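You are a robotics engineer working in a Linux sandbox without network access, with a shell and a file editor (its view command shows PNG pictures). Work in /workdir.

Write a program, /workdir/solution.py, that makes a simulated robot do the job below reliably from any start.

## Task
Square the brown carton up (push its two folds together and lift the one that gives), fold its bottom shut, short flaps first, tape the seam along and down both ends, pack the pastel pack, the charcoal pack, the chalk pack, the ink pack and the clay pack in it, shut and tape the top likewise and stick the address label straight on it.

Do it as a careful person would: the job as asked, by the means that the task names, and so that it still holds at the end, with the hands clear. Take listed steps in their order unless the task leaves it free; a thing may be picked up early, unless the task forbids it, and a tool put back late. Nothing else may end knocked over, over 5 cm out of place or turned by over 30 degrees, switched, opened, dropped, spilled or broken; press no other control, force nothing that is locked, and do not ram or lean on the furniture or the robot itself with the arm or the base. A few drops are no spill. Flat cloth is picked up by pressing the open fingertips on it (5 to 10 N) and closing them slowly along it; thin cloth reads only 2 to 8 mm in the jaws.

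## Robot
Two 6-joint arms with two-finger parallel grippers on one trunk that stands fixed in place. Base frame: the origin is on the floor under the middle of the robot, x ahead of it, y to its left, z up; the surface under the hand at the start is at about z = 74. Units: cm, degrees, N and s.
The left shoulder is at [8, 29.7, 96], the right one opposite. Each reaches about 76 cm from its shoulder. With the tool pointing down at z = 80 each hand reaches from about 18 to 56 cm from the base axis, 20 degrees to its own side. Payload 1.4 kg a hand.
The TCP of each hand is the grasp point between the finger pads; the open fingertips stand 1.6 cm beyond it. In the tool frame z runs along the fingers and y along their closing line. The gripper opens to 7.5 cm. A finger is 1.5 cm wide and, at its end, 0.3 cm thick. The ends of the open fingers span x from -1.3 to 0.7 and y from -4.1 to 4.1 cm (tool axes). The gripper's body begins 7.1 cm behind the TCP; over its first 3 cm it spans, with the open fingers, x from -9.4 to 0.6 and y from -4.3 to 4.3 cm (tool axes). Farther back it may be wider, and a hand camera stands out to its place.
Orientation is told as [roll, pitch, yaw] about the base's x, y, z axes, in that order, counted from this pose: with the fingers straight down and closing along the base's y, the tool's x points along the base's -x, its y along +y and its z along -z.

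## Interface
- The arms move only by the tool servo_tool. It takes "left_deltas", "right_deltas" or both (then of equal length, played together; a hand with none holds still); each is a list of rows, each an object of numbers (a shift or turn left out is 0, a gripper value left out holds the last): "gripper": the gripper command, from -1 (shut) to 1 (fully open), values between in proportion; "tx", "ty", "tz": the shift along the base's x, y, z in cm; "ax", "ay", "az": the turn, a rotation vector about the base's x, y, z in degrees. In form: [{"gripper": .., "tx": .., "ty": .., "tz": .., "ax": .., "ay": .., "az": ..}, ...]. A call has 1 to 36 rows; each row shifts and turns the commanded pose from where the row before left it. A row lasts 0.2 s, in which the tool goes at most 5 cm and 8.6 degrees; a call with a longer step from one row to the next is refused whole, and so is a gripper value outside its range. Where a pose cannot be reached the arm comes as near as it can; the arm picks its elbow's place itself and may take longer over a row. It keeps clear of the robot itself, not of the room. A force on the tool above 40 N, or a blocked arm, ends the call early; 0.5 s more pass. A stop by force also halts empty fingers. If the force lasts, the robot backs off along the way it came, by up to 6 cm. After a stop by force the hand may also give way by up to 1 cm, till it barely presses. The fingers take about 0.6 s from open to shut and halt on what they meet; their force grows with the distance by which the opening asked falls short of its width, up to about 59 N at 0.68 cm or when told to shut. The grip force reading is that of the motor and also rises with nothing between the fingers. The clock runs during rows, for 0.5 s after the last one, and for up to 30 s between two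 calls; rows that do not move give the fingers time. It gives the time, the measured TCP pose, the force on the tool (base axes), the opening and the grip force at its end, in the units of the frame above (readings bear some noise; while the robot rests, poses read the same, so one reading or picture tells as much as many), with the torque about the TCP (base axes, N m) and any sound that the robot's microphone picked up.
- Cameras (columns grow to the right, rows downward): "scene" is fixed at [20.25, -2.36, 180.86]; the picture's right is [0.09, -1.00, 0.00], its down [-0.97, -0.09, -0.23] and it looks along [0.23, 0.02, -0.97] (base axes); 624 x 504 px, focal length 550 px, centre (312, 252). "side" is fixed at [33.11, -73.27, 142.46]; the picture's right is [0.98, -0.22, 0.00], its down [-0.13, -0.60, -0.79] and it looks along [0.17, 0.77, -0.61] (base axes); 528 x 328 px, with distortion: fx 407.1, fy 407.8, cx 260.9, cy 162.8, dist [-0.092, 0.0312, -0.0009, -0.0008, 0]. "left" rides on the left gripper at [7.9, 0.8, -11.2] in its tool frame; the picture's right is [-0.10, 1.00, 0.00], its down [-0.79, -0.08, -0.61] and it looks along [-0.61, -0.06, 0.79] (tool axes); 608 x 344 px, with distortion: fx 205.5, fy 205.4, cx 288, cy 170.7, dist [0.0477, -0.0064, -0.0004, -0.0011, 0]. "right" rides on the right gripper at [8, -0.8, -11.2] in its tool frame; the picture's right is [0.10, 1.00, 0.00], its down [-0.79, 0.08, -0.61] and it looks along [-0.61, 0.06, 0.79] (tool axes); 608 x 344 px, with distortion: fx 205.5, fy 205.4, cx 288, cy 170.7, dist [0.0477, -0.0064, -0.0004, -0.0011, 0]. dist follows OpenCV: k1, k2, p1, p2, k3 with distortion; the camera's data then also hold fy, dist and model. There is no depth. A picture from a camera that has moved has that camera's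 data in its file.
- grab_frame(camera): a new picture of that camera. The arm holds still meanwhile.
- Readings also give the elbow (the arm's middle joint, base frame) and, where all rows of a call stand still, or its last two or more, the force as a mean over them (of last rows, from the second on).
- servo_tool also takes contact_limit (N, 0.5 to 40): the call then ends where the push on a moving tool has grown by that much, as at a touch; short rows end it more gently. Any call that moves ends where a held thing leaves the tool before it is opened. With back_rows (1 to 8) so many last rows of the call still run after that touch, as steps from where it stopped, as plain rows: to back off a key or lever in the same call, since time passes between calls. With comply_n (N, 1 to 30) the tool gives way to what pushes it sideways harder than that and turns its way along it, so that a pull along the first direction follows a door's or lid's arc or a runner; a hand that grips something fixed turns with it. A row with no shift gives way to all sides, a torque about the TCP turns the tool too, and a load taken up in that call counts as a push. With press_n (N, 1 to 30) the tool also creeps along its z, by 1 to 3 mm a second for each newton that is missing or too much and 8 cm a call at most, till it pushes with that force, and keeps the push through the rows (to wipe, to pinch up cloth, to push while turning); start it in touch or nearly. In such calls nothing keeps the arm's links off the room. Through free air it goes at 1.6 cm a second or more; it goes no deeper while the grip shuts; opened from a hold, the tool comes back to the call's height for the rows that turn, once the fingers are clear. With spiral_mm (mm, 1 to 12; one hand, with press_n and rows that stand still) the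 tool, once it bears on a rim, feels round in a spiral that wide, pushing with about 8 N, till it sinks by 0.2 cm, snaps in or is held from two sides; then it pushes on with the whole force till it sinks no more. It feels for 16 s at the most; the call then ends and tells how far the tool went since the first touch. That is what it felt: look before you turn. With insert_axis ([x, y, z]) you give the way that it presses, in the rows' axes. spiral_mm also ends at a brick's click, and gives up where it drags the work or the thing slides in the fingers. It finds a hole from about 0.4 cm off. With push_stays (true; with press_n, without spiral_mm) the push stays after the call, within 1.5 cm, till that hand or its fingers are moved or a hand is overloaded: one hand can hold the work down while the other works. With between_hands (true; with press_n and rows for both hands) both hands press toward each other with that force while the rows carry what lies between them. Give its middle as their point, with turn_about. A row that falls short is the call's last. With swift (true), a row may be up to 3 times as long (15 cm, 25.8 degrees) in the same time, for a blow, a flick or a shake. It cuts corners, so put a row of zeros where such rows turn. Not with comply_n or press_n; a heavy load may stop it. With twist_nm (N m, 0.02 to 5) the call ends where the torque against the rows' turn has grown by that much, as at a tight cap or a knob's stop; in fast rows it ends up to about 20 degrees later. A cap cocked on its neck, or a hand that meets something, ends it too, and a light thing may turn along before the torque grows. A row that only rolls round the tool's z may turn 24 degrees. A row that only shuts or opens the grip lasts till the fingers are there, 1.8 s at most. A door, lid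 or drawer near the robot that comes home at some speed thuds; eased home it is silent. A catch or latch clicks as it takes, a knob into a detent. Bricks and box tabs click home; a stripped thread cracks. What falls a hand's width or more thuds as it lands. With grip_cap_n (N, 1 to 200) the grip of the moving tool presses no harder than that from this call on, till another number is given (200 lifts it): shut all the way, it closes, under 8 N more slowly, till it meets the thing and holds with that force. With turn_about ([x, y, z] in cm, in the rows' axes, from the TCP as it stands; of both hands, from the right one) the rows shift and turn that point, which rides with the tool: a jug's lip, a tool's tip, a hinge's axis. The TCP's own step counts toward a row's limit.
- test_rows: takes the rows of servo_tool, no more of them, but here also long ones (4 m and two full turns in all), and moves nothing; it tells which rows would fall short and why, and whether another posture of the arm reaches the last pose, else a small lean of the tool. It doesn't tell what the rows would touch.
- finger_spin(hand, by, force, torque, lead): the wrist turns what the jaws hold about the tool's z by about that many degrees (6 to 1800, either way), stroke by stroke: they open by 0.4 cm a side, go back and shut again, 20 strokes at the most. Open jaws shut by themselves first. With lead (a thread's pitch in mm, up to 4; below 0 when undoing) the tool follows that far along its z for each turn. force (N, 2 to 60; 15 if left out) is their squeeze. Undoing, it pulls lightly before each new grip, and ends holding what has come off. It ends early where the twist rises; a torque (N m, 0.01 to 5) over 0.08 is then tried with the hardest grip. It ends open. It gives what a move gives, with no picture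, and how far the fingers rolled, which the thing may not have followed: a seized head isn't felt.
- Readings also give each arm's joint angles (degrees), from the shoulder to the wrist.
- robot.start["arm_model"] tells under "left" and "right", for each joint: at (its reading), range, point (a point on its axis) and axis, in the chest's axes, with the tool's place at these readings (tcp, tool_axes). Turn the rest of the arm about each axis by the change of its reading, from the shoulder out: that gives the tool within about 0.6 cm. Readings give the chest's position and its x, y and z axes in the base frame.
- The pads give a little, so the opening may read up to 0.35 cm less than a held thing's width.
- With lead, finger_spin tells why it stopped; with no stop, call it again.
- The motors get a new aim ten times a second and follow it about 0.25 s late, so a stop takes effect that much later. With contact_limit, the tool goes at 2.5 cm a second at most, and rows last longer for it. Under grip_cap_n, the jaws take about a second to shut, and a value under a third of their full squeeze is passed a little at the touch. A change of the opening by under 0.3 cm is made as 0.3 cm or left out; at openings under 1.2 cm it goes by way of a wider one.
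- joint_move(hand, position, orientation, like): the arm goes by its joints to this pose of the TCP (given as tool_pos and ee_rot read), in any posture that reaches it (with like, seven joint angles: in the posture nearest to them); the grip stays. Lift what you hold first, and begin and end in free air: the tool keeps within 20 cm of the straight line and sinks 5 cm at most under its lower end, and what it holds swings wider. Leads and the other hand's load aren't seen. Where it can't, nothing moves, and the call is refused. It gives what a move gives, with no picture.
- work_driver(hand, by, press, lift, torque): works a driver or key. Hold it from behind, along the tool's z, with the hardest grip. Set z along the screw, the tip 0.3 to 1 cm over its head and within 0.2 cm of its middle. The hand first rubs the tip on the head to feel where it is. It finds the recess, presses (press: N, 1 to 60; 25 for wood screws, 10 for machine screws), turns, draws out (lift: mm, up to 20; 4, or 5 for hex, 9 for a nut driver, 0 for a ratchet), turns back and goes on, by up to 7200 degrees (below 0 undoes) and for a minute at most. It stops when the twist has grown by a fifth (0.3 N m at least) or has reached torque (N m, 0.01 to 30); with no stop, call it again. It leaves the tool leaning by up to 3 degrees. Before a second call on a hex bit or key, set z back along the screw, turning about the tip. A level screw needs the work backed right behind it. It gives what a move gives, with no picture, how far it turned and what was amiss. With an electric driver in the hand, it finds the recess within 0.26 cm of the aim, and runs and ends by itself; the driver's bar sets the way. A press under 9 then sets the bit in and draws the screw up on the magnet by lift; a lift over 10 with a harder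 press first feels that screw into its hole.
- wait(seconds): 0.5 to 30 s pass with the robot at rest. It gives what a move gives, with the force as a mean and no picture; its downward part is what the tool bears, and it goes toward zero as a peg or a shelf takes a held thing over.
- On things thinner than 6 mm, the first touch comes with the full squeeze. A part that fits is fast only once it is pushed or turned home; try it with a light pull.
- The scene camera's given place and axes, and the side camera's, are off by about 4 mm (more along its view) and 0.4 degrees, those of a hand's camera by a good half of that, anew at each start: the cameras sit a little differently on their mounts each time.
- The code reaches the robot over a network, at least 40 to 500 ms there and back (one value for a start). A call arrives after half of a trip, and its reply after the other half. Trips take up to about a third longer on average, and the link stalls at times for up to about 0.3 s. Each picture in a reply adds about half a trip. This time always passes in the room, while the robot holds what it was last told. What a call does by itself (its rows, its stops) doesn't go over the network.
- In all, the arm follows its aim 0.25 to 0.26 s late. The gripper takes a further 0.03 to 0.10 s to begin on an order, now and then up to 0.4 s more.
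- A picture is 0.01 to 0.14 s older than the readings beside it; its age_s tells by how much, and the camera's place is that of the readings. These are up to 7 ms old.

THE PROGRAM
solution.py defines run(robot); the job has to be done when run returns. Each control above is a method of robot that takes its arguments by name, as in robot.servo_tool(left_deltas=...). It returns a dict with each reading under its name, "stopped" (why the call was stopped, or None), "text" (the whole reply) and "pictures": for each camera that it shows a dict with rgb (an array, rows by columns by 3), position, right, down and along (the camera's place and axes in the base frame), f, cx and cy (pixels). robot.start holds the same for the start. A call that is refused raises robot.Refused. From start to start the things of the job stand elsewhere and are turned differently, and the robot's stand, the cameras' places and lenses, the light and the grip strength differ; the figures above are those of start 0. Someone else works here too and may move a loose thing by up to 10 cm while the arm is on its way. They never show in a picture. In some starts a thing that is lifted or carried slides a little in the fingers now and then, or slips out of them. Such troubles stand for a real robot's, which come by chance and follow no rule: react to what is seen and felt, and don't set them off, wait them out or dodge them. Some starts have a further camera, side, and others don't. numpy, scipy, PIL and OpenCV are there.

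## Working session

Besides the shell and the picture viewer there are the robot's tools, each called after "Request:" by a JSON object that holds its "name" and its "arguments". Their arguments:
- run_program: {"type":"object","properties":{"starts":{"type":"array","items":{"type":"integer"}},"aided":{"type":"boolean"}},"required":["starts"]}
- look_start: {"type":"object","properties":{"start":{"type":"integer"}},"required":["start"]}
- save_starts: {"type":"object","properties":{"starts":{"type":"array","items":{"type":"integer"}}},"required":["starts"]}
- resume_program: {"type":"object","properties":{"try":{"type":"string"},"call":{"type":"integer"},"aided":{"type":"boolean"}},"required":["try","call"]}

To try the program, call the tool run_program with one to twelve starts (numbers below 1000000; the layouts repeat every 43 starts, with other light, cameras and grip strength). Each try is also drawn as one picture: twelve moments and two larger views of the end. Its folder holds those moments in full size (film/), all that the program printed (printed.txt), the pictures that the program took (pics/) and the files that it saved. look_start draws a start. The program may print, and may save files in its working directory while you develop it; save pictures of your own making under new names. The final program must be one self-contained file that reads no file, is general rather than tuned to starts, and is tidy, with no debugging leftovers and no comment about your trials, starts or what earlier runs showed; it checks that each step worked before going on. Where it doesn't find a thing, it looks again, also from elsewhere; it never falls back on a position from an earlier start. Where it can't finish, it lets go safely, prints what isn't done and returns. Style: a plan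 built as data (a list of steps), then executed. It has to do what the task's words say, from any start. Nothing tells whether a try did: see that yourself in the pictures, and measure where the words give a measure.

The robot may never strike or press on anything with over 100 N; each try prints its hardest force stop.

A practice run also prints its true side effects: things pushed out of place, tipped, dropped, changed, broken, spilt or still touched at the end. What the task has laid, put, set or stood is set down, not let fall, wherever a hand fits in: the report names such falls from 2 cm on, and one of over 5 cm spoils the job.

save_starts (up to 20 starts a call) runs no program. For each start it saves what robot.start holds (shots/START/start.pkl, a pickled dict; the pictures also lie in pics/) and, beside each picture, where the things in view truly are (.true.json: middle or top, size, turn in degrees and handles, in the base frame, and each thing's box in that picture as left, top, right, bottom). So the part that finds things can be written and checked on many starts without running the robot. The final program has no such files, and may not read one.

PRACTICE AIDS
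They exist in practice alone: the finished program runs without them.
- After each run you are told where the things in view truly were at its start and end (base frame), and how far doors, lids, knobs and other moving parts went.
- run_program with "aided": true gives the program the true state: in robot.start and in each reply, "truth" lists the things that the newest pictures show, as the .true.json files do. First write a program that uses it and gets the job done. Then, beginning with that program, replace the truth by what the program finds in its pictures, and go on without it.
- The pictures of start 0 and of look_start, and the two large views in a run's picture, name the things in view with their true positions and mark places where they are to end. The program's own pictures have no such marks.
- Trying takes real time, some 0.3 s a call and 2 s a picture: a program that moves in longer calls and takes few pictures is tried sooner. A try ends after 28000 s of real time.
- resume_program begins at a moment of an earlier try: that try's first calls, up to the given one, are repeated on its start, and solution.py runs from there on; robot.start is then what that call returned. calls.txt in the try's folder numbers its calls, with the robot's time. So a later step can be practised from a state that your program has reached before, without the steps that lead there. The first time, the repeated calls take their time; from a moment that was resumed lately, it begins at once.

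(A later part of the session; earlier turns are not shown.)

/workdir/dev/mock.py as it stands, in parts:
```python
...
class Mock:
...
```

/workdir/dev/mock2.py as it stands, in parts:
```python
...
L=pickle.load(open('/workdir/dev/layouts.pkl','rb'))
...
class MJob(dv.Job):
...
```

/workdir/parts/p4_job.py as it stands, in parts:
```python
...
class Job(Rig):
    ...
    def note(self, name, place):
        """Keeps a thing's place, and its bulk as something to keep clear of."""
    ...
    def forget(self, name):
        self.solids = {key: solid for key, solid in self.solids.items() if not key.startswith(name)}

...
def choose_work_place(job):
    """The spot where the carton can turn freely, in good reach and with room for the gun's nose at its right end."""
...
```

```bash
cd /workdir; cat parts/p6_flaps.py parts/p7_tape.py
```

```text
# ---------------------------------------------------------------- the flaps

FACE = vec(0.4, 0, 1.6)


def other(hand):
    return "right" if hand == "left" else "left"


def short_grip(job, depth):
    """The left hand's pose on the upright short flap at its end."""
    along, across = axes(job.places["carton"])
    rotation = frame(sin(28) * across - cos(28) * Z, -across)
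    point = at_height(job.places["carton"], job.crease + 3) + HALF_LONG * along + 0.5 * across
    return backed(placing(TIP, point, rotation), (4.5 - depth) / cos(28))


def long_grip(job, depth):
    """The right hand's pose on the upright near long flap."""
    along, across = axes(job.places["carton"])
    rotation = frame(sin(38) * along - cos(38) * Z, -along)
    point = at_height(job.places["carton"], job.crease + 3.35) - 7 * along - HALF_SHORT * across
    return backed(placing(TIP, point, rotation), (4.5 - depth) / cos(38))


def hold_flap(job, hand, grip):
    for _ in range(3):
        job.travel(hand, grip(job, -2), width=5, hold=1)
        if not job.moved("carton"):
            break
    job.line(hand, shifted(grip(job, 4.5), job.aim[hand][0] - job.pose(hand)[0]), speed=2, hold=1)
    job.settle(hand, grip(job, 4.5)[0], 0.3, 1)
    job.grip(hand, 0)
    dbg(job, "hold", hand, job.width(hand), "truth")
    if not 0.1 < job.width(hand) < 1:
        raise Failed("the fingers missed the flap")


def leave_flap(job, hand):
    job.grip(hand, 5)
    job.line(hand, backed(job.aim[hand], 8))


def fold_short(job, hand):
    """Bends the short flap at a hand's end far into the carton, while the other hand holds that still."""
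    along, across = axes(job.places["carton"])
    end, anchor = along * SIDE[hand], other(hand)
    hinge = at_height(job.places["carton"], job.crease) + HALF_LONG * end
    rest, origin = job.aim[anchor], job.pose(anchor)[0]

    def flap(angle):
        return cos(angle) * Z - sin(angle) * end

    def contact(angle, radius=5.8, off=0, shift=0):
        lean = np.interp(angle, (0, 35, 80, 100, 130, 160), (4, 8, 40, 40, 28, 12))
        face = max(angle, 43 - lean)
        spot = vec(np.interp(angle, (45, 80), (-0.7, 0.4)), 0, 1.6)
        point = hinge + shift + FLAP * flap(angle) - (FLAP - radius) * flap(face) - (0.2 + off) * flap(face + 90)
        return placing(spot, point, turn(along, -10) @ frame(-sin(lean) * end - cos(lean) * Z, end)), spot, flap(face + 90)

    def press(*steps):
        ways = {hand: [], anchor: []}
        for angle, force in steps:
            pose, spot, normal = contact(angle, radius, shift=drift + aside * across)
            ways[hand].append(pushing(hand, pose, spot, force * normal))
            ways[anchor].append(pushing(anchor, rest, 0 * Z, -0.7 * force * normal * (1, 1, 0)))
        job.follow(ways, speed=1.2, spin=5)

    job.travel(hand, contact(0, off=3)[0], width=0, hold=1)
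    radius, aside, drift, force, goal = 5.8, 0, 0 * Z, 7, 30
    press((0, 0), (15, 3.5), (30, 6))
    for _ in range(22):
        drift = (job.pose(anchor)[0] - origin) * (1, 1, 0)
        arm = job.spot(hand, contact(goal)[1]) - hinge - drift
        angle = (np.degrees(np.arctan2(-arm @ end, arm[2])) + 40) % 360 - 38
        dbg(job, "short", hand, round(goal), round(angle), np.hypot(arm @ end, arm[2]), force, radius)
        if angle > 152:
            break
        force = np.clip(force + 0.12 * (goal + 8 - angle), 3, 12)
        radius = np.clip(radius + 0.6 * (5.8 - np.hypot(arm @ end, arm[2])), 4.3, 7.3)
        aside, goal = np.clip(aside - 0.5 * arm @ across, -1.5, 1.5), min(angle + 8, 152)
        press((goal, force))
    job.wait(3)
    dbg(job, "bent", "truth")
    way = [contact(*step, shift=drift)[0] for step in ((130, 5.8, 0), (100, 5.8, 0), (80, 5.8, 4), (30, 5.8, 7))]
    job.follow({hand: way, anchor: [rest] * len(way)}, speed=2)
    if angle < 145:
        raise Failed(f"the {hand} short flap did not bend far enough")


def fold_shorts(job):
    job.find("carton")
    hold_flap(job, "left", short_grip)
    fold_short(job, "right")
    job.moved("carton")
    hold_flap(job, "right", long_grip)
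    leave_flap(job, "left")
    job.moved("carton")
    fold_short(job, "left")
    leave_flap(job, "right")
    job.flaps = (90, 0)


def fold_longs(job):
    """Bends both long flaps flat at once, so that their pushes cancel. They spring half way back."""
    def flap(hand, angle):
        return cos(angle) * Z - sin(angle) * SIDE[hand] * across

    def hinge(hand, angle):
        return at_height(place, job.crease + 0.35) + SIDE[hand] * (HALF_SHORT * across + np.interp(angle, (30, 90), (0.5, 4)) * along)

    def aim(hand, angle, force, off=0):
        end, normal = SIDE[hand] * along, flap(hand, angle + 90)
        rotation = turn(along, -np.interp(angle, (0, 90), (25, 5)) * (1 if hand == "left" else -0.3)) @ frame(-sin(46) * end - cos(46) * Z, end)
        point = hinge(hand, angle) + radii[hand] * flap(hand, angle) - (np.interp(angle, (0, 35), (1.3, 0.4)) + off) * normal
        return bearing(hand, FACE, point, rotation, force * normal)

    radii, forces, angles, goal = dict.fromkeys(SIDE, 5.9), dict.fromkeys(SIDE, 8), {}, 20
    job.find("carton")
    for _ in range(3):
        place = job.places["carton"]
        along, across = axes(place)
        for hand in SIDE:
            job.travel(hand, aim(hand, 0, 0, 2.5), width=0, hold=1)
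        if not job.moved("carton"):
            break
    job.follow({hand: [aim(hand, 0, 0), aim(hand, 10, 4), aim(hand, 20, 7)] for hand in SIDE}, speed=1.2, spin=5)
    for _ in range(12):
        for hand in SIDE:
            arm = job.spot(hand, FACE) + 0.4 * flap(hand, goal + 90) - hinge(hand, goal)
            angles[hand] = np.degrees(np.arctan2(arm @ flap(hand, 90), arm[2]))
            radii[hand] = np.clip(radii[hand] + 0.6 * (5.9 - np.hypot(arm @ across, arm[2])), 4.4, 7.4)
            forces[hand] = np.clip(forces[hand] + 0.12 * (goal + 6 - angles[hand]), 4, 13)
        dbg(job, "long", round(goal), vec(*angles.values()), vec(*forces.values()), "truth")
        if min(angles.values()) > 83 or goal >= 90:
            break
        goal = min(np.mean(list(angles.values())) + 8, 90)
        job.follow({hand: [aim(hand, goal, forces[hand])] for hand in SIDE}, speed=1.2, spin=5)
    bent = min(angles.values()) > 65
    if bent:
        job.follow({hand: [aim(hand, 90, 11)] for hand in SIDE}, speed=1.2)
        job.wait(5)
        dbg(job, "bent", "truth")
    job.follow({hand: [aim(hand, min(goal, 70), 0), aim(hand, min(goal, 45), 0, 0.5),
                       shifted(aim(hand, min(goal, 40), 0, 1), 3 * Z + 5 * side * along)] for hand, side in SIDE.items()}, speed=1.5, hold=2)
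    if not bent:
        raise Failed("the long flaps jammed on the short ones")
    job.flaps = (90, 53)


# ---------------------------------------------------------------- moving the carton between two fingertips

PIVOT_Z = 82.6


class Ends:
    """Holds the carton with shut fingertips on the middles of its end walls."""

    def __init__(self, job, lean, roll, force):
        self.job, self.lean, self.roll, self.force = job, lean, roll, force

    def pose(self, hand, place, z, swing, off=0):
        side = SIDE[hand]
        facing = axes((0, 0, min(place[2], 115 + 15 * side)))[0]
        rotation = turn(facing, -swing) @ leaning(heading(-side * facing), self.lean, -self.roll * side)
        return placing(TIP, at_height(place, z) + (11.7 + off) * side * axes(place)[0], rotation)

    def carry(self, places, z, swing, share=1, speed=1, spin=4, hold=1):
        self.job.follow({hand: [pushing(hand, self.pose(hand, place, z, swing), TIP, 0.45 * Z * (z > 88) - share * self.force * side * axes(place)[0])
                                for place in places] for hand, side in SIDE.items()}, speed, spin, hold=hold)

    def take(self, z, swing):
        for _ in range(3):
            for hand in SIDE:
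                self.job.travel(hand, self.pose(hand, self.job.places["carton"], z, swing, 2.5), width=0, hold=1)
            if not self.job.moved("carton"):
                break
        place = self.job.places["carton"][:3]
        for hand in SIDE:
            self.job.settle(hand, self.pose(hand, place, z, swing, 2.5)[0], 0.25, 1)
        for share in (0, 1):
            self.carry([place], z, swing, share, hold=share)
        return place

    def leave(self, place, z, swing):
        self.job.follow({hand: [self.pose(hand, place, z + up, swing, off) for up, off in ((0, 0), (0, 3), (4, 4))] for hand in SIDE}, speed=1.5)
        self.job.note("carton", place)


def steer(job, yaw):
    """Slides and turns the carton to the work place."""
    goal, z, ends = vec(*job.work, yaw), job.crease - 3.5, Ends(job, 50, 10, 5)
    for _ in range(3):
        error = job.find("carton")[:3] - goal
        if norm(error[:2]) < 2.5 and abs(error[2]) < 5:
            return
        ends.carry(np.linspace(ends.take(z, 10), goal, 6)[1:], z, 10, speed=1.2, hold=2)
        ends.leave(goal, z, 10)
    raise Failed("the carton would not turn")


def turn_over(job):
    """Lifts the carton by its ends, below its middle, so that its shut end swings down."""
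    x, ends = max(min(job.work[0], 40), job.front + 9), Ends(job, 42, 70, 7)
    goal = vec(x - 1, max(job.work[1], 1.5 * (x - 40)), 90)
    job.find("carton")
    ends.carry(np.linspace(ends.take(PIVOT_Z, 20), goal, 4)[1:], PIVOT_Z, 20, hold=0)
    for swing, hold in ((20, 1), (-20, 3), (0, 1)):
        ends.carry([goal], 90, swing, spin=5, hold=hold)
    dbg(job, "hung", "truth")
    ends.carry([goal], PIVOT_Z - 0.3, 0, speed=0.8)
    job.crease, job.flaps = UPRIGHT, (0, 0)
    ends.leave(goal, PIVOT_Z, 0)
    job.find("carton")


# ---------------------------------------------------------------- the tape gun; a grasp is the hand's pose in the gun's axes

PLAIN = (vec(1.5, 0, -0.8), DOWN)
REVERSED = (vec(5, 0, -0.8), turn(Y, -25) @ np.diag([1.0, -1.0, -1.0]))
GUN_BALLS = np.array([(*ROLL, 5.5), (23.3, -3, 1.3, 1.8), (23.3, -3, -1.3, 1.8), (19.5, 0, 0, 2.7)] + [(x, 0, 0, 1.5) for x in (-5, -2, 1, 4)])


def gun_grip(place, grasp, up=0):
    return compose((at_height(place, GUN_Z + up), turn(Z, place[2])), grasp)


def in_hand(grasp, points):
    return (points - grasp[0]) @ grasp[1]


def carrying(pose, grasp, weight=4.5, force=0 * Z):
    """The aim that makes up for the gun's weight and pushes its roller with a force."""
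    loads = ((GUN_WEIGHT_AT, weight * Z), (ROLLER, force))
    q = sum(inverse("right", *pushing("right", pose, in_hand(grasp, spot), load))[0] for spot, load in loads) - inverse("right", *pose)[0]
    return forward("right", np.clip(q, JOINT_LOW + 1, JOINT_HIGH - 1))[:2]


def take_gun(job, grasp):
    job.find("gun")
    for _ in range(3):
        known = job.places["gun"]
        job.travel("right", gun_grip(known, grasp, 6), width=6, hold=2)
        if not job.seek(job.view("right"), "gun"):
            job.seek(job.view(), "gun")
        if norm((job.places["gun"] - known)[:2]) < 2.5:
            break
    over, pose = (gun_grip(job.places["gun"], grasp, up) for up in (4, 0))
    if margin("right", over, pose) < 0:
        over, pose = (gun_grip((*job.places["gun"][:2], known[2]), grasp, up) for up in (4, 0))
    job.line("right", over, hold=1)
    job.settle("right", over[0], 0.3, 1)
    job.shift("right", -4 * Z, speed=1.5, hold=1)
    job.settle("right", pose[0], 0.25)
    job.grip("right", 0, grip_cap_n=200)
    dbg(job, "gun taken", job.width("right"), "truth")
    if not 1.7 < job.width("right") < 2.7:
        raise Failed("the fingers missed the gun's handle")
    job.forget("gun")
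    job.grasp, job.load["right"] = grasp, np.c_[in_hand(grasp, GUN_BALLS[:, :3]), GUN_BALLS[:, 3]]
    job.line("right", *[carrying(shifted(pose, up * Z), grasp) for up in (2.5, 7)], speed=1.5)


def put_gun(job, place):
    job.travel("right", carrying(gun_grip(place, job.grasp, 7), job.grasp))
    job.line("right", carrying(gun_grip(place, job.grasp, 2.5), job.grasp), speed=1.5)
    job.line("right", gun_grip(place, job.grasp, 0.2), speed=0.6, hold=1)
    job.grip("right", 6)
    job.load["right"] = NO_LOAD
    job.note("gun", place)
    job.line("right", gun_grip(place, job.grasp, 7))


def choose_gun_place(job):
    """A place beside the work where the gun lies turned so far that the hand can take it either way round."""
    def cost(place):
        centres = on(place, GUN_BALLS[:, :3], GUN_Z)
        gap = min((block_distance(job.solids[name], centres) - GUN_BALLS[:, 3]).min() for name in ("cloth", "feeder"))
        gap = min(gap, (norm(centres[:, :2] - job.work) - GUN_BALLS[:, 3]).min() - 16, centres[0, 0] - job.front - 4, place[0] - job.front)
        return 0.1 * norm((place - job.places["gun home"]) * (1, 1, 0.3)) + 3 * max(0, 3 - gap)

    def strain(place):
        rooms = [job.room("right", [gun_grip(place, grasp, up) for up in (0, 8)], 6, ("table", "gun")) for grasp in (PLAIN, REVERSED)]
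        return sum(0.5 * max(0, 14 - joints) + 3 * max(0, 1.5 - gap) for joints, gap in rooms)

    best, least = None, np.inf
    places = [vec(x, y, yaw) for x in range(20, 54, 2) for y in range(-52, -24, 2) for yaw in range(25, 95, 7)]
    for value, place in sorted(((cost(place), place) for place in places), key=lambda item: item[0]):
        if value < least and value + strain(place) < least:
            best, least = place, value + strain(place)
    dbg(job, "gun place", best, least, cost(best))
    return best


def turn_gun(job):
    """Lays the gun so that the hand can take it the way that taping needs."""
    job.places["gun rest"] = choose_gun_place(job)
    take_gun(job, PLAIN)
    put_gun(job, job.places["gun rest"])


def return_gun(job):
    home = job.places["gun home"]
    take_gun(job, PLAIN)
    put_gun(job, home)
    job.park("right")
    error = job.find("gun") - home
    if norm(error[:2]) > 3 or abs(wrap(error[2])) > 15:
        raise Failed("the gun is not back at its place")


def seam_pose(job, up, s=7):
    along = axes(job.places["carton"])[0]
    return placing(FACE, at_height(job.places["carton"], job.crease + LID + up) + s * along, frame(-sin(40) * along - cos(40) * Z, along))


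def hold_seam(job):
    """Presses both long flaps flat with the open fingers of the left hand."""
    for _ in range(3):
        job.travel("left", seam_pose(job, 8), width=OPEN, hold=1)
        if not job.moved("carton"):
            break
    job.line("left", seam_pose(job, 4.5), hold=1)
    job.settle("left", seam_pose(job, 4.5)[0])
    for up, force, width in ((3, 6, OPEN), (2, 10, 6), (1, 13, 4.5), (0, 18, 4)):
        job.line("left", pushing("left", seam_pose(job, up), FACE, -force * Z), width=width, speed=1)
    dbg(job, "seam", job.spot("left", FACE)[2] - job.crease - LID, "truth")
    if abs(job.spot("left", FACE)[2] - job.crease - LID) > 2:
        raise Failed("the long flaps would not lie flat")
    job.flaps = (90, 90)
    job.note("carton", job.places["carton"])
    job.moved("carton")


class Roller:
    """Guides the gun's roller in the plane of the seam: s along it from the carton's middle, up from the lid."""

    def __init__(self, job):
        self.job, self.aside = job, 0
        self.origin = at_height(job.places["carton"], job.crease + LID)
        self.along, self.across = axes(job.places["carton"])

    def aim(self, s, up, tilt, ahead=0, lift=0):
        point = self.origin + s * self.along + up * Z + self.aside * self.across
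        gun = placing(ROLLER, point, frame(-self.across, -cos(tilt) * self.along - sin(tilt) * Z))
        return carrying(compose(gun, REVERSED), REVERSED, 2.5, ahead * self.along + lift * Z)

    def go(self, *steps, speed=0.8):
        """Goes through steps of (s, up, the gun's tilt, force ahead, force up), and tells where the roller is."""
        self.job.line("right", *[self.aim(*step) for step in steps], speed=speed, spin=4)
        at = self.job.spot("right", in_hand(REVERSED, ROLLER)) - self.origin
        self.aside = np.clip(self.aside - 0.5 * at @ self.across, -2.5, 2.5)
        dbg(self.job, "roller", vec(*steps[-1]), vec(at @ self.along, at[2], at @ self.across), "roller")
        return at @ self.along, at[2]


def tape_up_first_end(job, roller):
    job.travel("right", roller.aim(-18, -2.5, 70), hold=2)
    low = -8.7 - roller.go((-17.5, -2.5, 70))[1]
    wall, up = roller.go((-16.5, low, 70), (-12.6, low, 70, 3), (-12.6, low, 70, 7))
    for height in np.arange(up + 2, 5, 1.2):
        s, up = roller.go((wall, height, 70, 5 if up < -2.5 else 3.5, 3))
        if s > wall + 1:
            break
    roller.go((wall + 2.2, 1.2, 68, 0, -1), (wall + 2.2, 1.2, 68, 0, -5))
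    for s in np.linspace(wall + 2.2, -4, 4)[1:]:
        roller.go((s, 1.2, 66, 0.5, -5))


def anchor_pose(job, up, aside=3):
    place = job.places["carton"]
    return placing(TIP, at_height(place, job.crease + LID + 0.4 + up) + aside * axes(place)[1], leaning(place[2] + 120, 50, 270))


def tape_down_second_end(job, roller):
    job.line("left", seam_pose(job, 0.3), seam_pose(job, 3, 9), seam_pose(job, 4, 15), speed=1.5)
    job.shift("left", vec(3, 14, 0))
    for s in (-1, 2.5, 6):
        roller.go((s, 1.2, 60 - 2 * s, 0.5, -5))
    job.travel("left", anchor_pose(job, 3), width=0, hold=1)
    job.settle("left", anchor_pose(job, 3)[0], 0.3, 1)
    job.line("left", anchor_pose(job, 0), pushing("left", anchor_pose(job, 0), TIP, -18 * Z), speed=1.5)
    edge, level = roller.go((7, 1.2, 38, 0, -5))
    for goal in np.arange(7.8, 17, 0.8):
        s, up = roller.go((goal, 1.2, 38, 0, -5))
        if up < level - 1:
            break
        edge = s
    roller.go((edge + 1.6, 1.2, 38))
    roller.go((edge + 0.9, 0, 38, -4), (edge + 0.9, 0, 38, -10))
    for up in (-2, -4, -5.5):
        roller.go((edge + 0.9, up, 38, -10))
    roller.go((edge + 0.9, -5.5, 55, -7))
    roller.go((edge + 7, -3, 60), (edge + 9, 7, 55), speed=2)
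    job.line("left", anchor_pose(job, 0), anchor_pose(job, 3, 5), speed=2)
    job.travel("left", ASIDE)


def tape(job):
    take_gun(job, REVERSED)
    job.find("carton")
    hold_seam(job)
    roller = Roller(job)
    tape_up_first_end(job, roller)
    tape_down_second_end(job, roller)
    put_gun(job, job.places["gun rest"])
    place, view = job.find("carton"), job.view()
    lanes = [[footprint((*on(place, (s, 0, 0))[:2], place[2]), (4, 2), job.crease + LID)] for s in (-8, -4, 0, 4, 8)]
    shares = [view.share(lane, "orange") for lane in lanes]
    dbg(job, "tape", vec(*[share for share, _ in shares]), "truth")
    if any(share < 0.6 and count > 20 for share, count in shares):
        raise Failed("the tape does not cover the seam")
```

```bash
cd /workdir; cat parts/p8_packs.py parts/p9_plan.py; cat dev/dv.py dev/mock2.py
```

```text
# ---------------------------------------------------------------- the packs

PAD = vec(-0.3, 0, 0.9)
# Two stacks in the middle, clear of the short flaps' swing: how far across, the height of what is beneath, and the turn.
BERTHS = {"pastel": (3.7, 74.8, 0), "charcoal": (-3.7, 74.8, 0), "chalk": (-3.7, 77, 0), "ink": (3.7, 77.2, 0), "clay": (-3, 79.8, 90)}


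def pack_pose(top, yaw, pitch=0, roll=0):
    return placing(PAD, top - Z, turn(Z, yaw) @ turn(X, roll) @ turn(Y, -pitch) @ DOWN)


def pack_opening(name):
    return min(PACKS[name][1][1] + 2.6, OPEN)


def pack_grasp(job, name, place):
    """The most upright (yaw, pitch, roll) with which the left hand can take a pack, if there is one."""
    top = at_height(place, TABLE + PACKS[name][1][2])
    grasps = [(place[2] + flip, pitch, roll) for pitch in (0, 5, -5, 10, -10, 15, -15) for roll in (0, 5, -5, 10, -10) for flip in (0, 180)]
    for grasp in sorted(grasps, key=lambda g: abs(g[1]) + 2 * abs(g[2])):
        pose = pack_pose(top, *grasp)
        joints, gap = job.room("left", [pose, backed(pose, 5)], pack_opening(name), (name, "table"))
        if joints > 4 and gap > 0.4:
            return grasp
    return None


def drag(job, name):
    """Draws a pack, with a fingertip on its top, to where it can be taken and is out of the way."""
    place, size = job.places[name], PACKS[name][1]
    goals = []
    for x in np.arange(job.front + 7, 60, 2):
        for y in range(-6, 44, 2):
            way = [footprint(place + f * vec(x - place[0], y - place[1], 0), size) for f in np.linspace(0.3, 1, 6)]
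            if 24 < norm(vec(x, y) - arm_base("left")[:2]) < 47 and norm(way[-1][:, :2] - job.work).min() > 16:
                cost = norm(place[:2] - (x, y)) + 8 * max(0, 3.5 - job.gap(way[-1], name))
                goals.append((cost + 12 * max(0, 1 - job.gap(np.vstack(way), name)), x, y))
    top, outward = at_height(place, TABLE + size[2]), heading(at_height(place, 0) - arm_base("left"))

    def free(pose):
        joints, gap = job.room("left", [pose, shifted(pose, 3 * Z)], 0, (name,))
        return joints > 5 and gap > 0.4

    holds = [placing(TIP, top - inward * turn(Z, outward) @ X, leaning(outward + aside, lean, roll)) for inward in (0, 1.2)
             for lean in (10, 20, 30, 40, 47, 54, 60, 66) for aside in (0, 30, -30, 70) for roll in (0, 90, -90)]
    holds = [pose for pose in holds if free(pose)]
    for _, x, y in sorted(goals)[:80] if holds else ():
        way = vec(x - place[0], y - place[1], 0)
        start = next((pose for pose in holds if free(shifted(pose, way))), None)
        if start and pack_grasp(job, name, place + way):
            job.travel("left", shifted(start, 3 * Z), width=0, hold=1)
            if job.seek_near(name) > 1.5:
                return
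            start = shifted(start, (job.places[name] - place) * (1, 1, 0) - 0.3 * unit(way))
            end = shifted(start, way + unit(way))
            job.settle("left", start[0] + 3 * Z, 0.3, 1)
            job.line("left", start, pushing("left", start, TIP, -5 * Z), speed=1.5)
            job.line("left", *[pushing("left", pose, TIP, 2 * unit(way) - 5 * Z) for pose in (start, end)], speed=1.5, hold=1)
            job.line("left", end, shifted(end, 4 * Z), speed=1.5)
            dbg(job, "dragged", name, place, way, np.degrees(np.arccos(-start[1][2, 2])))
            job.note(name, place + way)
            job.seek_near(name)
            return
    raise Failed(f"the {name} pack cannot be drawn near")


def clear_work_place(job):
    for name in PACKS:
        for _ in range(3):
            if norm(footprint(job.places[name], PACKS[name][1])[:, :2] - job.work).min() < 12.5:
                drag(job, name)


def seize(job, name):
    """Takes a pack from the table, having looked at it from close by."""
    size, pose = PACKS[name][1], None
    for _ in range(8):
        grasp = pack_grasp(job, name, job.places[name])
        if grasp is None:
            pose = drag(job, name)
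            continue
        looked, pose = pose, pack_pose(at_height(job.places[name], TABLE + size[2]), *grasp)
        if looked and norm(looked[0] - pose[0]) < 1.5 and norm(turn_between(looked[1], pose[1])) < 20:
            break
        job.travel("left", backed(pose, 4.5), width=pack_opening(name), hold=2)
        job.seek_near(name)
    else:
        raise Failed(f"the {name} pack cannot be reached")
    over = backed(pose, 2.8)
    job.line("left", shifted(over, job.aim["left"][0] - job.pose("left")[0]), speed=1.5, hold=1)
    job.settle("left", over[0], 0.2)
    job.shift("left", pose[0] - over[0], speed=1.2, hold=1)
    job.settle("left", pose[0], 0.35, 1)
    job.grip("left", 0, grip_cap_n=12)
    if abs(job.width("left") - size[1]) > 0.5:
        raise Failed(f"the fingers missed the {name} pack")
    place = find_pack(job.view("left"), name, around(job.places[name], 6))
    point, rotation = job.pose("left")
    offset = 0 if place is None else (at_height(place, point[2]) - point - rotation @ PAD) @ unit(rotation[:, 0] * (1, 1, 0))
    dbg(job, "seized", name, grasp, job.width("left"), offset, "pack")
    job.forget(name)
    job.load["left"] = np.array([(x * size[0], 0, size[2] / 2, 2.8) for x in (-0.25, 0.25)])
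    job.line("left", backed(job.aim["left"], 5), speed=2)
    return np.clip(offset, -1, 1)


def reachable(pose):
    """The pose, tipped away from the left shoulder as far as the arm needs to reach it."""
    axis = np.cross(pose[0] - arm_base("left"), Z)
    tipped = [placing(PAD, pose[0] + pose[1] @ PAD, turn(axis, angle) @ pose[1]) for angle in range(0, 40, 2)]
    return next((option for option in tipped if margin("left", option) > 3), tipped[-1])


def stow(job, name, offset):
    """Lowers the pack in the hand to its berth. The hand's body goes in first, then its camera."""
    size, (aside, floor, twist) = PACKS[name][1], BERTHS[name]
    top, roll = floor + size[2], 0 if twist else 10 * np.sign(aside)

    def pose(s, b, z, rolled=0):
        place = job.places["carton"]
        along, across = axes(place)
        return reachable(pack_pose(at_height(place, z) + s * along + b * across, place[2] + twist - 180, 0, rolled))

    entry, s = ((0, aside), 0) if twist else ((1.5, 0.3 * aside), np.clip(-offset, -0.8, 0.4))
    for _ in range(3):
        job.travel("left", pose(*entry, 94.5 + size[2]), hold=1)
        if not job.moved("carton"):
            break
    job.line("left", pose(*entry, 91), pose(*entry, 86.5), speed=2, hold=1)
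    job.settle("left", pose(*entry, 86.5)[0], 0.3, 1)
    lag = (job.aim["left"][0] - job.pose("left")[0]) * (1, 1, 0)
    way = [] if twist else [pose(*entry, 84.2), pose(-0.8, entry[1], 83.6), pose(s, aside, max(82, top + 1.3), roll)]
    way.append(pose(s, aside, top + 1.2, roll))
    job.line("left", *[shifted(step, lag) for step in way], speed=1.2, spin=5, hold=1)
    job.settle("left", way[-1][0], 0.3, 1)
    job.shift("left", -1.5 * Z, speed=0.7, hold=1)
    high = job.pose("left")[0][2] - way[-1][0][2] + 1.2
    dbg(job, "stowed", name, high, job.force("left"), "pack")
    if high < 1.8:
        job.grip("left", size[1] + 0.9)
        job.load["left"] = NO_LOAD
    out = backed((job.pose("left")[0], way[-1][1]), 3.2)
    job.line("left", out, *([] if twist else [pose(-0.3, entry[1], max(84, top + 3.5))]), pose(*entry, 87), pose(*entry, 97), speed=2)
    if high >= 1.8:
        raise Failed("the hand did not get down into the carton")


def pack(job, name):
    job.find(name)
    job.find("carton")
    stow(job, name, seize(job, name))
    job.travel("left", ASIDE)
    carton = job.find("carton")
    place = find_pack(job.view(), name, around(carton, 9), BERTHS[name][1])
    dbg(job, "berth", name, None if place is None else (at_height(place, 0) - at_height(carton, 0)) @ np.array(axes(carton)).T, "pack")
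    job.places[name] = place


# ---------------------------------------------------------------- the label

LABEL_YAW, LABEL_ASIDE = 80, -2.8


def label_pose(edge, yaw, depth, pitch, skew):
    """The pose that holds a label so deep from the middle of its near edge, with the hand skewed in the label's plane."""
    ahead = turn(Z, yaw) @ X
    rotation = frame(cos(pitch) * ahead - sin(pitch) * Z, -Z) @ turn(Z, 90) @ turn(Y, skew)
    return placing(0.8 * Z, edge + (depth - 0.8) * ahead, rotation)


def take_label(job):
    """Draws the label off its feeder by the end that stands over. Tells the hand's skew."""
    place = job.find("label")
    edge, ahead = on(place, (-LABEL[0] / 2, 0, 0), LABEL_Z), turn(Z, place[2]) @ X
    lid = on(job.places["carton"], (-LABEL[0] / 2, 0, 2), UPRIGHT)

    def mark(skew):
        poses = [label_pose(edge, place[2], depth, 28, skew) for depth in (-2, 1.7)]
        joints, gap = job.room("right", poses, 4.5, ("feeder",))
        return min(joints, margin("right", label_pose(lid, LABEL_YAW, 1.7, 30, skew)), 12) + 3 * min(gap, 2) - 0.1 * abs(skew)

    skew = max(range(-35, 36, 5), key=mark)
    before, at = (label_pose(edge, place[2], depth, 28, skew) for depth in (-2, 1.7))
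    job.travel("right", before, width=4.5, hold=1)
    job.settle("right", before[0])
    job.shift("right", at[0] - before[0], speed=1, hold=1)
    job.settle("right", at[0])
    job.grip("right", 0, grip_cap_n=200)
    job.line("right", shifted(at, 9 * (Z - ahead)), speed=1, hold=1)
    job.load["right"] = np.array([(x, 0, z, 1.5) for x in (-2.5, 2.5) for z in (3, 7, 10)])
    dbg(job, "label taken", skew, mark(skew), job.width("right"), "label")
    return skew


def stick_label(job):
    skew = take_label(job)
    place, top = job.find("carton"), UPRIGHT + LID
    along, across = axes(place)
    centre = at_height(place, top) + LABEL_ASIDE * across

    def held(s, up):
        return label_pose(centre + s * along + up * Z, place[2], 1.7, 30, skew)

    def finger(s, up, b=0):
        return placing(TIP, centre + s * along + b * across + up * Z, leaning(-60, 40))

    def press(s, b=0):
        job.line("left", finger(s, 1.5, b), speed=1.5)
        job.line("left", finger(s, 0, b), pushing("left", finger(s, 0, b), TIP, -8 * Z), speed=1, hold=3)

    job.travel("right", held(-3.5, 10), hold=1)
    job.settle("right", held(-3.5, 10)[0])
    job.line("right", held(-3.5, 6.5), held(-5.2, 3.5), held(-5.7, 1.2), speed=1, hold=1)
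    job.settle("right", held(-5.7, 1.2)[0], 0.3, 1)
    job.load["right"] = NO_LOAD
    dbg(job, "label down", "label")
    job.travel("left", finger(4, 4), width=0, hold=1)
    press(4)
    job.line("right", held(-5.7, 1.8), width=1.6, hold=3)
    job.line("right", held(-8.5, 2.2), speed=0.6)
    job.line("right", held(-12.5, 3), held(-16, 6), speed=1.5)
    job.line("left", finger(4, 2))
    for s, b in ((1.3, 0), (-1.3, 0), (-4, 0)):
        press(s, b)
        job.line("left", finger(s, 2, b))
    job.line("left", finger(-4, 8))
    job.park(*SIDE)
    dbg(job, "label stuck", find_label(job.view(), top, place), "label")


# ---------------------------------------------------------------- the plan

PLAN = [
    ("look round", survey),
    ("clear the work place", clear_work_place),
    ("square the carton up", square),
    ("stand it bottom up", stand_up),
    ("fold the bottom's short flaps", fold_shorts),
    ("fold the bottom's long flaps", fold_longs),
    ("turn the bottom to the gun", steer, TAPING_YAW),
    ("lay the gun ready", turn_gun),
    ("tape the bottom", tape),
    ("turn the carton back", steer, 90),
    ("turn it over", turn_over),
    *[(f"pack the {name} pack", pack, name) for name in PACKS],
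    ("fold the top's short flaps", fold_shorts),
    ("fold the top's long flaps", fold_longs),
    ("turn the top to the gun", steer, TAPING_YAW),
    ("tape the top", tape),
    ("put the gun back", return_gun),
    ("turn the top to the label", steer, LABEL_YAW),
    ("stick the label on", stick_label),
]
"""dev layer: loads the parts into one namespace, adds logging, truth and checkpoints"""
import glob, pickle, os, sys, time
for _f in sorted(glob.glob('/workdir/parts/p*.py')): exec(compile(open(_f).read(),_f,'exec'),globals())
np.set_printoptions(precision=2,suppress=True,linewidth=220)
V=vec
class DRig(Job):
    def __init__(s,robot,n=0):
        Job.__init__(s,robot); s.n=n; s.truth={}; s.k=0; s.heed(robot.start); s.log=[]; s.tag=''
    def __getstate__(s): return {k:v for k,v in s.__dict__.items() if k!='robot'}
    def heed(s,r):
        for t in r.get('truth') or []: s.truth[t['name']]=t
        if r.get('pictures'):
            s.last={t['name']:t for t in r.get('truth') or []}; s.aided=bool(s.truth)
            if 'scene' in r['pictures'] and s.last:
                c,yaw,_,_=true_carton(s,s.last)
                if c is not None and yaw==yaw: s.true_box=V(*c[:2],yaw)
    def call(s,control,**kw):
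        s.n+=1; r=Rig.call(s,control,**kw); s.heed(r)
        for l in r.get('text','').split('\n'):
            if any(w in l.lower() for w in ('sound','heard','micro')): print('   SOUND [%d]'%s.n,l[:200])
        if control=='servo_tool' and 'out of reach' in r['text']: print('   !! [%d]'%s.n,[l[:200] for l in r['text'].split('\n') if 'out of reach' in l])
        elif r.get('stopped') and 'contact_limit' not in kw: print('   !! [%d]'%s.n,r['stopped'][:110])
        return r
    def route(s,h,goal,width,ignore):
        w=Rig.route(s,h,goal,width,ignore); q=np.array([np.interp(np.linspace(0,3,31),range(4),j) for j in w.T]).T; c=s.clearance(h,q,width,ignore)
        if c[3:-3].min()<2: print('   route',h,'[%d] clearance'%s.n,c[::3].round(1))
        return w
    def show(s,h,tag=''):
        p,R=s.pose(h); q,m=inverse(h,*s.aim[h])
        print(f"[{s.n}] {tag} {h[0]} t{s.reading['clock']} p{p.round(1)} e{(p-s.aim[h][0]).round(1)} r{turn_between(s.aim[h][1],R).round(0)} m{m:.0f} F{s.force(h)} w{s.width(h)}")
    def pic(s,cam,name=''):
        r=s.call('grab_frame',camera=cam); P=r['pictures'][cam]; s.k+=1; name=f'p{s.k:03d}_{name}_{cam}'
        cv2.imwrite(name+'.png',P['rgb'][:,:,::-1])
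        pickle.dump(dict(P=P,r={k:v for k,v in s.reading.items() if k not in('pictures','arm_model')},truth=r.get('truth'),aim=dict(s.aim),offset=s.offset,places=dict(s.places),n=s.n),open(name+'.pkl','wb'))
        return P
    def view(s,camera='scene'):
        P=s.pic(camera,s.tag); return View(P,s,s.offset if camera=='scene' else 0)
    def save(s,name,extra=None):
        pickle.dump((s,extra),open(f'ck_{name}.pkl','wb')); print('CHECKPOINT',name,'call',s.n,'t',s.reading['clock'])
    def box(s,tag='',cam='scene'):
        r=s.call('grab_frame',camera=cam); T={t['name']:t for t in r['truth']}
        W={k:V(*T[n]['centre']) for k,n in (('f','brown carton'),('b','brown carton back wall'),('l','brown carton left wall'),('r','brown carton right wall')) if n in T}
        ax=[T[n]['axis'] for n in T if n.endswith('wall')]
        fl=' '.join('%s%s%d'%(k[13],k.split()[3][0],round(t['now'])) for k,t in sorted(T.items()) if k.endswith('flap') and abs(t['now'])>1.5)
        c=(W['f']+W['b'])/2 if 'f' in W and 'b' in W else (W['l']+W['r'])/2 if 'l' in W and 'r' in W else None
        yaw=T['brown carton']['yaw']%180 if 'brown carton' in T else None
        if tag is not None: print(tag,'c',None if c is None else c.round(1),'yaw',yaw,'axis',ax[:1],'shear',s.truth['brown carton left wall']['now'],fl,'F',s.force('left').round(),s.force('right').round())
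        return c,yaw
    def world(s):
        for k,t in s.truth.items():
            if k.endswith('pack') or k in('red tape gun','label feeder'):
                s.solids[k.split()[-2] if 'gun' not in k else 'gun']=block(t['centre'],V(*t['size'])/2,turn(Z,t['yaw']))
def old(robot,path):
    sys.path.insert(0,'/workdir/dev'); o=pickle.load(open('/workdir/runs/'+path,'rb'))
    s=DRig.__new__(DRig); s.robot=type('R',(),{'start':o.r}); Rig.__init__(s,s.robot); s.robot=robot; s.aim=dict(o.cmd); s.n=o.n; s.truth=o.truth; s.k=0; return s
def resume(robot,path):
    s,extra=pickle.load(open('/workdir/runs/'+path,'rb')); s.robot=robot; s.k=0; return s,extra
import contextlib, traceback
@contextlib.contextmanager
def logged():
    with open('log.txt','w',buffering=1) as f, contextlib.redirect_stdout(f):
        try: yield
        except Exception: traceback.print_exc(file=f)
def true_place(g,k):
    t=g.truth.get({'label':'address label','gun':'red tape gun','flat':'brown carton'}.get(k,k+' pack'))
    if t is None: return None
    if k=='gun': return V(*t['handles'][0][:2],t['yaw'])
    if k=='flat': return V(*(V(*t['centre'])+7.5*V(cos(t['yaw']),sin(t['yaw']),0))[:2],t['yaw']+180)
    return V(*t['centre'][:2],t['yaw']+90)
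def err(g,k,p=None):
    t=true_place(g,k); p=g.places.get(k) if p is None else p
    return None if t is None or p is None else V(*(p-t)[:2],wrap(p[2]-t[2],180)).round(1)
def true_carton(g,T):
    W={k:V(*T[n]['centre']) for k,n in (('f','brown carton'),('b','brown carton back wall'),('l','brown carton left wall'),('r','brown carton right wall')) if n in T}
    c=(W['f']+W['b'])/2 if 'f' in W and 'b' in W else (W['l']+W['r'])/2 if 'l' in W and 'r' in W else None
    sh=g.truth.get('brown carton left wall',{}).get('now',90); yaw=T['brown carton']['yaw']%180 if 'brown carton' in T else np.nan
    fl=' '.join('%s%s%d'%(k[13],k.split()[3][0],round(t['now'])) for k,t in sorted(T.items()) if k.endswith('flap') and abs(t['now'])>2.5)
    return c,yaw,sh,fl
def fmt(a): return '%.1f'%a if isinstance(a,(float,np.floating)) else str(a.round(1)) if isinstance(a,np.ndarray) else str([fmt(x) for x in a]).replace("'",'') if isinstance(a,(list,tuple)) else str(a)
def dbg(g,*a):
    if not isinstance(g,DRig): return
    key=a[-1] if isinstance(a[-1],str) and a[-1] in('truth','roller','pack','label') and len(a)>1 else None; s=' '.join(fmt(x) for x in (a[:-1] if key else a)); x=''
    try:
        if a[0] in('seek','seek near') and a[2] is not None:
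            if a[1] in('carton','tube'):
                c,yaw,sh,fl=true_carton(g,g.last)
                if c is not None: x='err %s shear %d %s'%(fmt(V(*(a[2][:2]-c[:2]),wrap(a[2][2]-yaw,180))),sh,fl)
            elif a[1] in('label','gun','flat',*PACKS): x='err %s'%err(g,a[1],a[2])
        if key and g.aided:
            g.call('grab_frame',camera='right' if key=='roller' else 'scene'); T=g.last
            if key=='truth': c,yaw,sh,fl=true_carton(g,T); x='| c %s yaw %.0f shear %.0f %s'%(fmt(c),yaw,sh,fl)
            if key=='roller' and 'red tape gun' in T:
                p=g.true_box; t,B=axes(p); G=T['red tape gun']; H=V(*G['handles'][0])-V(*p[:2],g.crease+LID); d=V(*G['centre'])-V(*G['handles'][0])
                z=complex(d@t,d[2]); z=z/abs(z)*np.sqrt(max(9.51**2-(d@B)**2,1))*np.exp(1j*np.radians(18.9))*23.76/9.51
                x='| true '+fmt(V(H@t+z.real,H[2]+z.imag,H@B+2.5*d@B,np.degrees(np.angle(-z))-8.47))
            if key in('pack','label'):
                if key=='pack': g.call('grab_frame',camera='left')
                t=g.truth[a[1]+' pack' if key=='pack' else 'address label']; p=g.true_box; A,B=axes(p); d=V(*t['centre'])-V(*p[:2],0)
                x='| s %.1f b %.1f z %s yaw %d tilt %d'%(d@A,d@B,t['foot_top_z'],wrap(t['yaw']+90-p[2],180),t['tilt'])
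        if key=='roller': x+=' F '+fmt(g.force('right'))
    except Exception as e: x='?'+repr(e)
    print('[%d t%d]'%(g.n,g.reading['clock']),s,x)
def run_plan(g,first=0,last=99):
    """dev executor: no retries, a checkpoint after each step"""
    for i,(words,step,*args) in list(enumerate(PLAN))[first:last+1]:
        g.tag='s%02d'%i; print('=====',i,words); step(g,*args); g.save('%02d'%i)
"""kinematic dry run of the whole plan on the saved layouts: least joint margin, gap to solids and to the other arm per step"""
import dv, inspect
from mock import *
L=pickle.load(open('/workdir/dev/layouts.pkl','rb'))
dv.pushing=lambda h,pose,spot,f: pose
dv.find_pack=lambda *a: None; dv.find_label=lambda *a: None
class FV:
    def share(s,*a): return 1,100
class MJob(dv.Job):
    def view(s,camera='scene'): return FV()
    def seek(s,view,name):
        p=s.places[name]
        if name in('tube','carton') and len(p)==3: p=np.r_[p,90]
        s.note(name,p); return True
    def seek_near(s,name): return 0
    def spot(s,h,spot):
        p=dv.Job.spot(s,h,spot); f=inspect.stack()[1].function
        if f=='tip' and p[2]>84: p=p-2*Y
        if f=='go' and (p-V(*s.work,0))@axes(s.places['carton'])[0]>10.5 and p[2]>s.crease: p=p-3*Z
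        if f=='go' and (p-V(*s.work,0))@axes(s.places['carton'])[0]<-12 and p[2]>s.crease+1: p=p+2*axes(s.places['carton'])[0]
        return p
    def grip(s,h,width,**k):
        f=inspect.stack()[1]; s.robot.held[h]=0
        if width==0: s.robot.held[h]={'stand_up':.3,'hold_flap':.3,'take_gun':2.2,'take_label':0}.get(f.function) if f.function!='seize' else PACKS[f.frame.f_locals['name']][1][1]
        dv.Job.grip(s,h,width,**k)
    def play(s,paths,widths=None,hold=0,**k):
        fn=[f.function for f in inspect.stack()[1:7] if f.function not in('line','follow','shift','settle','grip','go','carry_ends','press','squeeze')]; fn=fn[0] if fn[0]!='travel' else fn[1]+'>'
        n=max(len(p) for p in paths.values()); Q={}
        for h in SIDE:
            P=paths.get(h,[s.aim[h]]); P=P+P[-1:]*(n-len(P)); Q[h]=inverse(h,np.array([p[0] for p in P]),np.array([p[1] for p in P]))
        W={h:(widths or {}).get(h,s.width(h)) for h in SIDE}
        B={h:arm_balls(h,Q[h][0],hand_balls(W[h])) for h in SIDE}
        s.rec('arm',fn,(norm(B['left'][0][:,:,None]-B['right'][0][:,None])-B['left'][1][:,None]-B['right'][1]).min())
        for h in paths:
            s.rec('m'+h[0],fn,Q[h][1].min())
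            for name,so in s.solids.items():
                if name in('table','carton') or name.startswith('gun') and fn in('take_gun','put_gun') or name in PACKS and fn in('seize','drag') or name=='feeder' and fn=='take_label': continue
                c,r=arm_balls(h,Q[h][0],np.vstack([hand_balls(W[h]),s.load[h]])); s.rec(name,fn,(block_distance(so,c)-r).min())
        try: return dv.Job.play(s,paths,widths,hold,**k)
        except dv.Failed:
            for h in paths: s.robot.P[h]=s.aim[h]=paths[h][-1]
            s.reading=s.robot.reply()
    def rec(s,k,fn,v):
        if v<{'arm':3.2,'ml':1,'mr':1}.get(k,0): key=fn+':'+k; s.bad[key]=min(s.bad.get(key,9),round(float(v),1))
def dry(n,first=1,last=99,verbose=False):
    m=Mock(n); g=MJob(m); g.bad={}; g.front,so,P=L[n]; g.solids.update(so); g.forget('things')
    for k,p in P.items(): g.note(k,p.copy())
    g.places['gun home'],g.work=g.places['gun'],dv.choose_work_place(g); g.park(*SIDE); out='%d f%.0f W%s'%(n,g.front,g.work.astype(int))
    for i,(words,step,*args) in list(enumerate(dv.PLAN))[first:last+1]:
        g.bad={}; t=m.t
        try: step(g,*args)
        except dv.Failed as e: g.bad['FAIL']=str(e)[:50]; g.load=dict.fromkeys(SIDE,NO_LOAD)
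        if step is dv.pack: g.forget(args[0])
        if verbose: print(i,words,round(m.t-t),g.bad)
        if g.bad: out+=' |%d '%i+' '.join('%s %s'%kv for kv in g.bad.items())
    print(out,'t%d'%m.t,flush=True); return g
if __name__=='__main__':
    a=sys.argv[1:]; last=int(os.environ.get('LAST',99))
    for n in map(int,a): dry(n,last=last,verbose=len(a)==1)
```

```bash
cd /workdir/dev; cat mock.py | head -50; cat > tmp.py <<'E'
from mock2 import *
for n in range(40):
    m=Mock(n); g=MJob(m); g.bad={}; g.front,so,P=L[n]; g.solids.update(so); g.forget('things')
    for k,p in P.items(): g.note(k,p.copy())
    print(n,'f%.0f'%g.front,'flat',P['flat'].round().astype(int),'gun',P['gun'].round().astype(int),'W',dv.choose_work_place(g),'wall %.0f'%(so['wall'][0][1]-5),'lab',P['label'].round().astype(int))
E
python3 tmp.py
```

```text
"""kinematic stand-in for the robot: checks row limits, reach and arm-arm gaps"""
from showcol import *
class Mock:
    class Refused(Exception): pass
    def __init__(s,n,pic=None):
        s.S=shot(n); s.start=s.S; g=Rig(s); s.P={h:g.pose(h) for h in SIDE}; s.w={h:7.5 for h in SIDE}; s.t=0; s.pic=pic; s.calls=0; s.min={}; s.held={}; s.job=None; s.notes=[]
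    def reply(s,text='',**k):
        r=dict(clock=round(s.t,1),stopped=None,text=text,truth=[],**k)
        for h in SIDE:
            r.update({h+'_tool_pos':list(s.P[h][0]),h+'_ee_rot':list(Rotation.from_matrix(s.P[h][1]@DOWN.T).as_euler('xyz',degrees=True)),h+'_width':max(s.w[h],s.held.get(h,0)),h+'_force':[0,0,0],h+'_finger_force':0})
        return r
    def wait(s,seconds): s.t+=seconds; return s.reply()
    def grab_frame(s,camera):
        s.t+=0.4; return s.reply(pictures={camera:s.pic if s.pic and camera=='scene' else s.S['pictures'][camera]})
    def servo_tool(s,left_deltas=None,right_deltas=None,**k):
        D={h:d for h,d in(('left',left_deltas),('right',right_deltas)) if d}; n=len(next(iter(D.values()))); assert 1<=n<=36; s.t+=0.8+0.2*n; s.calls+=1
        for i in range(n):
            for h,d in D.items():
                r=d[i]; t=V(r['tx'],r['ty'],r['tz']); a=V(r['ax'],r['ay'],r['az']); assert norm(t)<=5 and norm(a)<=8.6,(t,a)
                P=(s.P[h][0]+t,Rotation.from_rotvec(a,degrees=True).as_matrix()@s.P[h][1]); q,m=inverse(h,*P)
                if m<-0.05: s.notes.append('REACH %s %s q%s'%(h,P[0].round(),q.round())); return s.reply('out of reach')
                s.P[h]=P
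                if 'gripper' in r: s.w[h]=(r['gripper']+1)*3.75
        return s.reply()
0 f28 flat [ 42  -4 109] gun [ 36 -36  -2] W [40.  0.] wall 43 lab [ 72 -23 -29]
1 f22 flat [37 -2 92] gun [ 31 -28  -9] W [40.  0.] wall 44 lab [ 66 -24  12]
2 f17 flat [36  0 94] gun [ 27 -34   1] W [40.  0.] wall 43 lab [ 61 -26  11]
3 f18 flat [ 33  -2 112] gun [ 27 -31   2] W [40.  0.] wall 43 lab [ 61 -21 -33]
4 f22 flat [40 -2 90] gun [ 33 -32   2] W [40.  0.] wall 44 lab [ 64 -21   0]
5 f18 flat [36 -2 90] gun [ 29 -32   1] W [40.  0.] wall 44 lab [ 60 -21   0]
6 f23 flat [ 43  -2 100] gun [ 32 -33   3] W [40.  0.] wall 44 lab [ 64 -20  -4]
7 f23 flat [39 -2 86] gun [ 33 -29   2] W [40.  0.] wall 44 lab [ 63 -22  -2]
8 f18 flat [31 -3 78] gun [ 30 -36  -1] W [40.  0.] wall 43 lab [ 64 -22  24]
9 f22 flat [ 35   2 103] gun [ 38 -31 -14] W [40.  0.] wall 44 lab [ 74 -19 -25]
10 f33 flat [51  3 91] gun [ 43 -27   2] W [45.  0.] wall 49 lab [ 74 -16   0]
11 f23 flat [39 -1 94] gun [ 37 -30  11] W [40.  0.] wall 50 lab [ 74 -13   8]
12 f34 flat [45 -2 88] gun [ 45 -32  -2] W [46.  0.] wall 44 lab [ 77 -23   6]
13 f23 flat [40 -2 90] gun [ 33 -31   3] W [40.  0.] wall 45 lab [ 64 -21   0]
14 f22 flat [40 -2 90] gun [ 33 -31   3] W [40.  0.] wall 44 lab [ 64 -21   0]
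15 f23 flat [40 -2 90] gun [ 33 -32   4] W [40.  0.] wall 45 lab [ 64 -21   0]
16 f33 flat [50 -2 90] gun [ 42 -31   3] W [45.  0.] wall 44 lab [ 74 -21   0]
17 f23 flat [ 39   0 111] gun [ 35 -35   9] W [40.  0.] wall 44 lab [ 69 -23 -18]
18 f17 flat [35 11 68] gun [ 28 -23  16] W [40.  4.] wall 53 lab [ 68 -10  21]
19 f23 flat [40 -2 90] gun [ 33 -31   3] W [40.  0.] wall 44 lab [ 64 -21   0]
20 f32 flat [51  3 92] gun [ 42 -23  -4] W [45.  0.] wall 50 lab [ 75 -21  -3]
21 f22 flat [ 37   6 104] gun [ 36 -23  -5] W [40.  0.] wall 54 lab [ 72 -12  -1]
22 f18 flat [36 -2 90] gun [ 28 -32   2] W [38. -1.] wall 44 lab [ 60 -21   0]
23 f24 flat [ 37   3 103] gun [ 36 -24  -2] W [40.  0.] wall 44 lab [ 67 -25   0]
24 f18 flat [37  8 99] gun [ 29 -22  -1] W [40.  2.] wall 54 lab [ 65 -12  12]
25 f23 flat [35 -3 94] gun [ 38 -35   0] W [40.  0.] wall 44 lab [ 75 -20  10]
26 f34 flat [50 -2 90] gun [ 42 -30   3] W [46.  0.] wall 44 lab [ 74 -25   8]
27 f18 flat [35 -2 93] gun [ 27 -29   1] W [38. -3.] wall 43 lab [ 60 -24  13]
28 f33 flat [47 -3 96] gun [ 45 -34  13] W [46.  0.] wall 43 lab [ 75 -24 -12]
29 f22 flat [41 -1 95] gun [ 35 -29  -5] W [40.  0.] wall 44 lab [ 67 -20   4]
30 f23 flat [40 -2 90] gun [ 33 -32   2] W [40.  0.] wall 44 lab [ 64 -21   0]
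31 f28 flat [44 -3 91] gun [ 38 -33   1] W [41.  0.] wall 44 lab [ 70 -26  -6]
32 f23 flat [ 38  -3 102] gun [ 36 -31  -4] W [40.  0.] wall 43 lab [ 68 -18  -4]
33 f23 flat [46  2 93] gun [ 33 -26  -7] W [40.  0.] wall 48 lab [ 68 -14  12]
34 f18 flat [39  2 90] gun [ 27 -25   3] W [40.  4.] wall 49 lab [ 59 -16  11]
35 f18 flat [36 -2 90] gun [ 28 -32   2] W [38. -1.] wall 44 lab [ 60 -21   0]
36 f18 flat [36 -2 90] gun [ 28 -32   3] W [37. -2.] wall 44 lab [ 60 -21   0]
37 f16 flat [26 -3 77] gun [ 23 -32  -7] W [40.  0.] wall 45 lab [ 58 -21  17]
38 f23 flat [ 40  -3 101] gun [ 32 -30  -3] W [40.  0.] wall 43 lab [ 69 -23  11]
39 f23 flat [ 34  -4 100] gun [ 33 -35  13] W [40.  0.] wall 44 lab [ 68 -22 -10]
```

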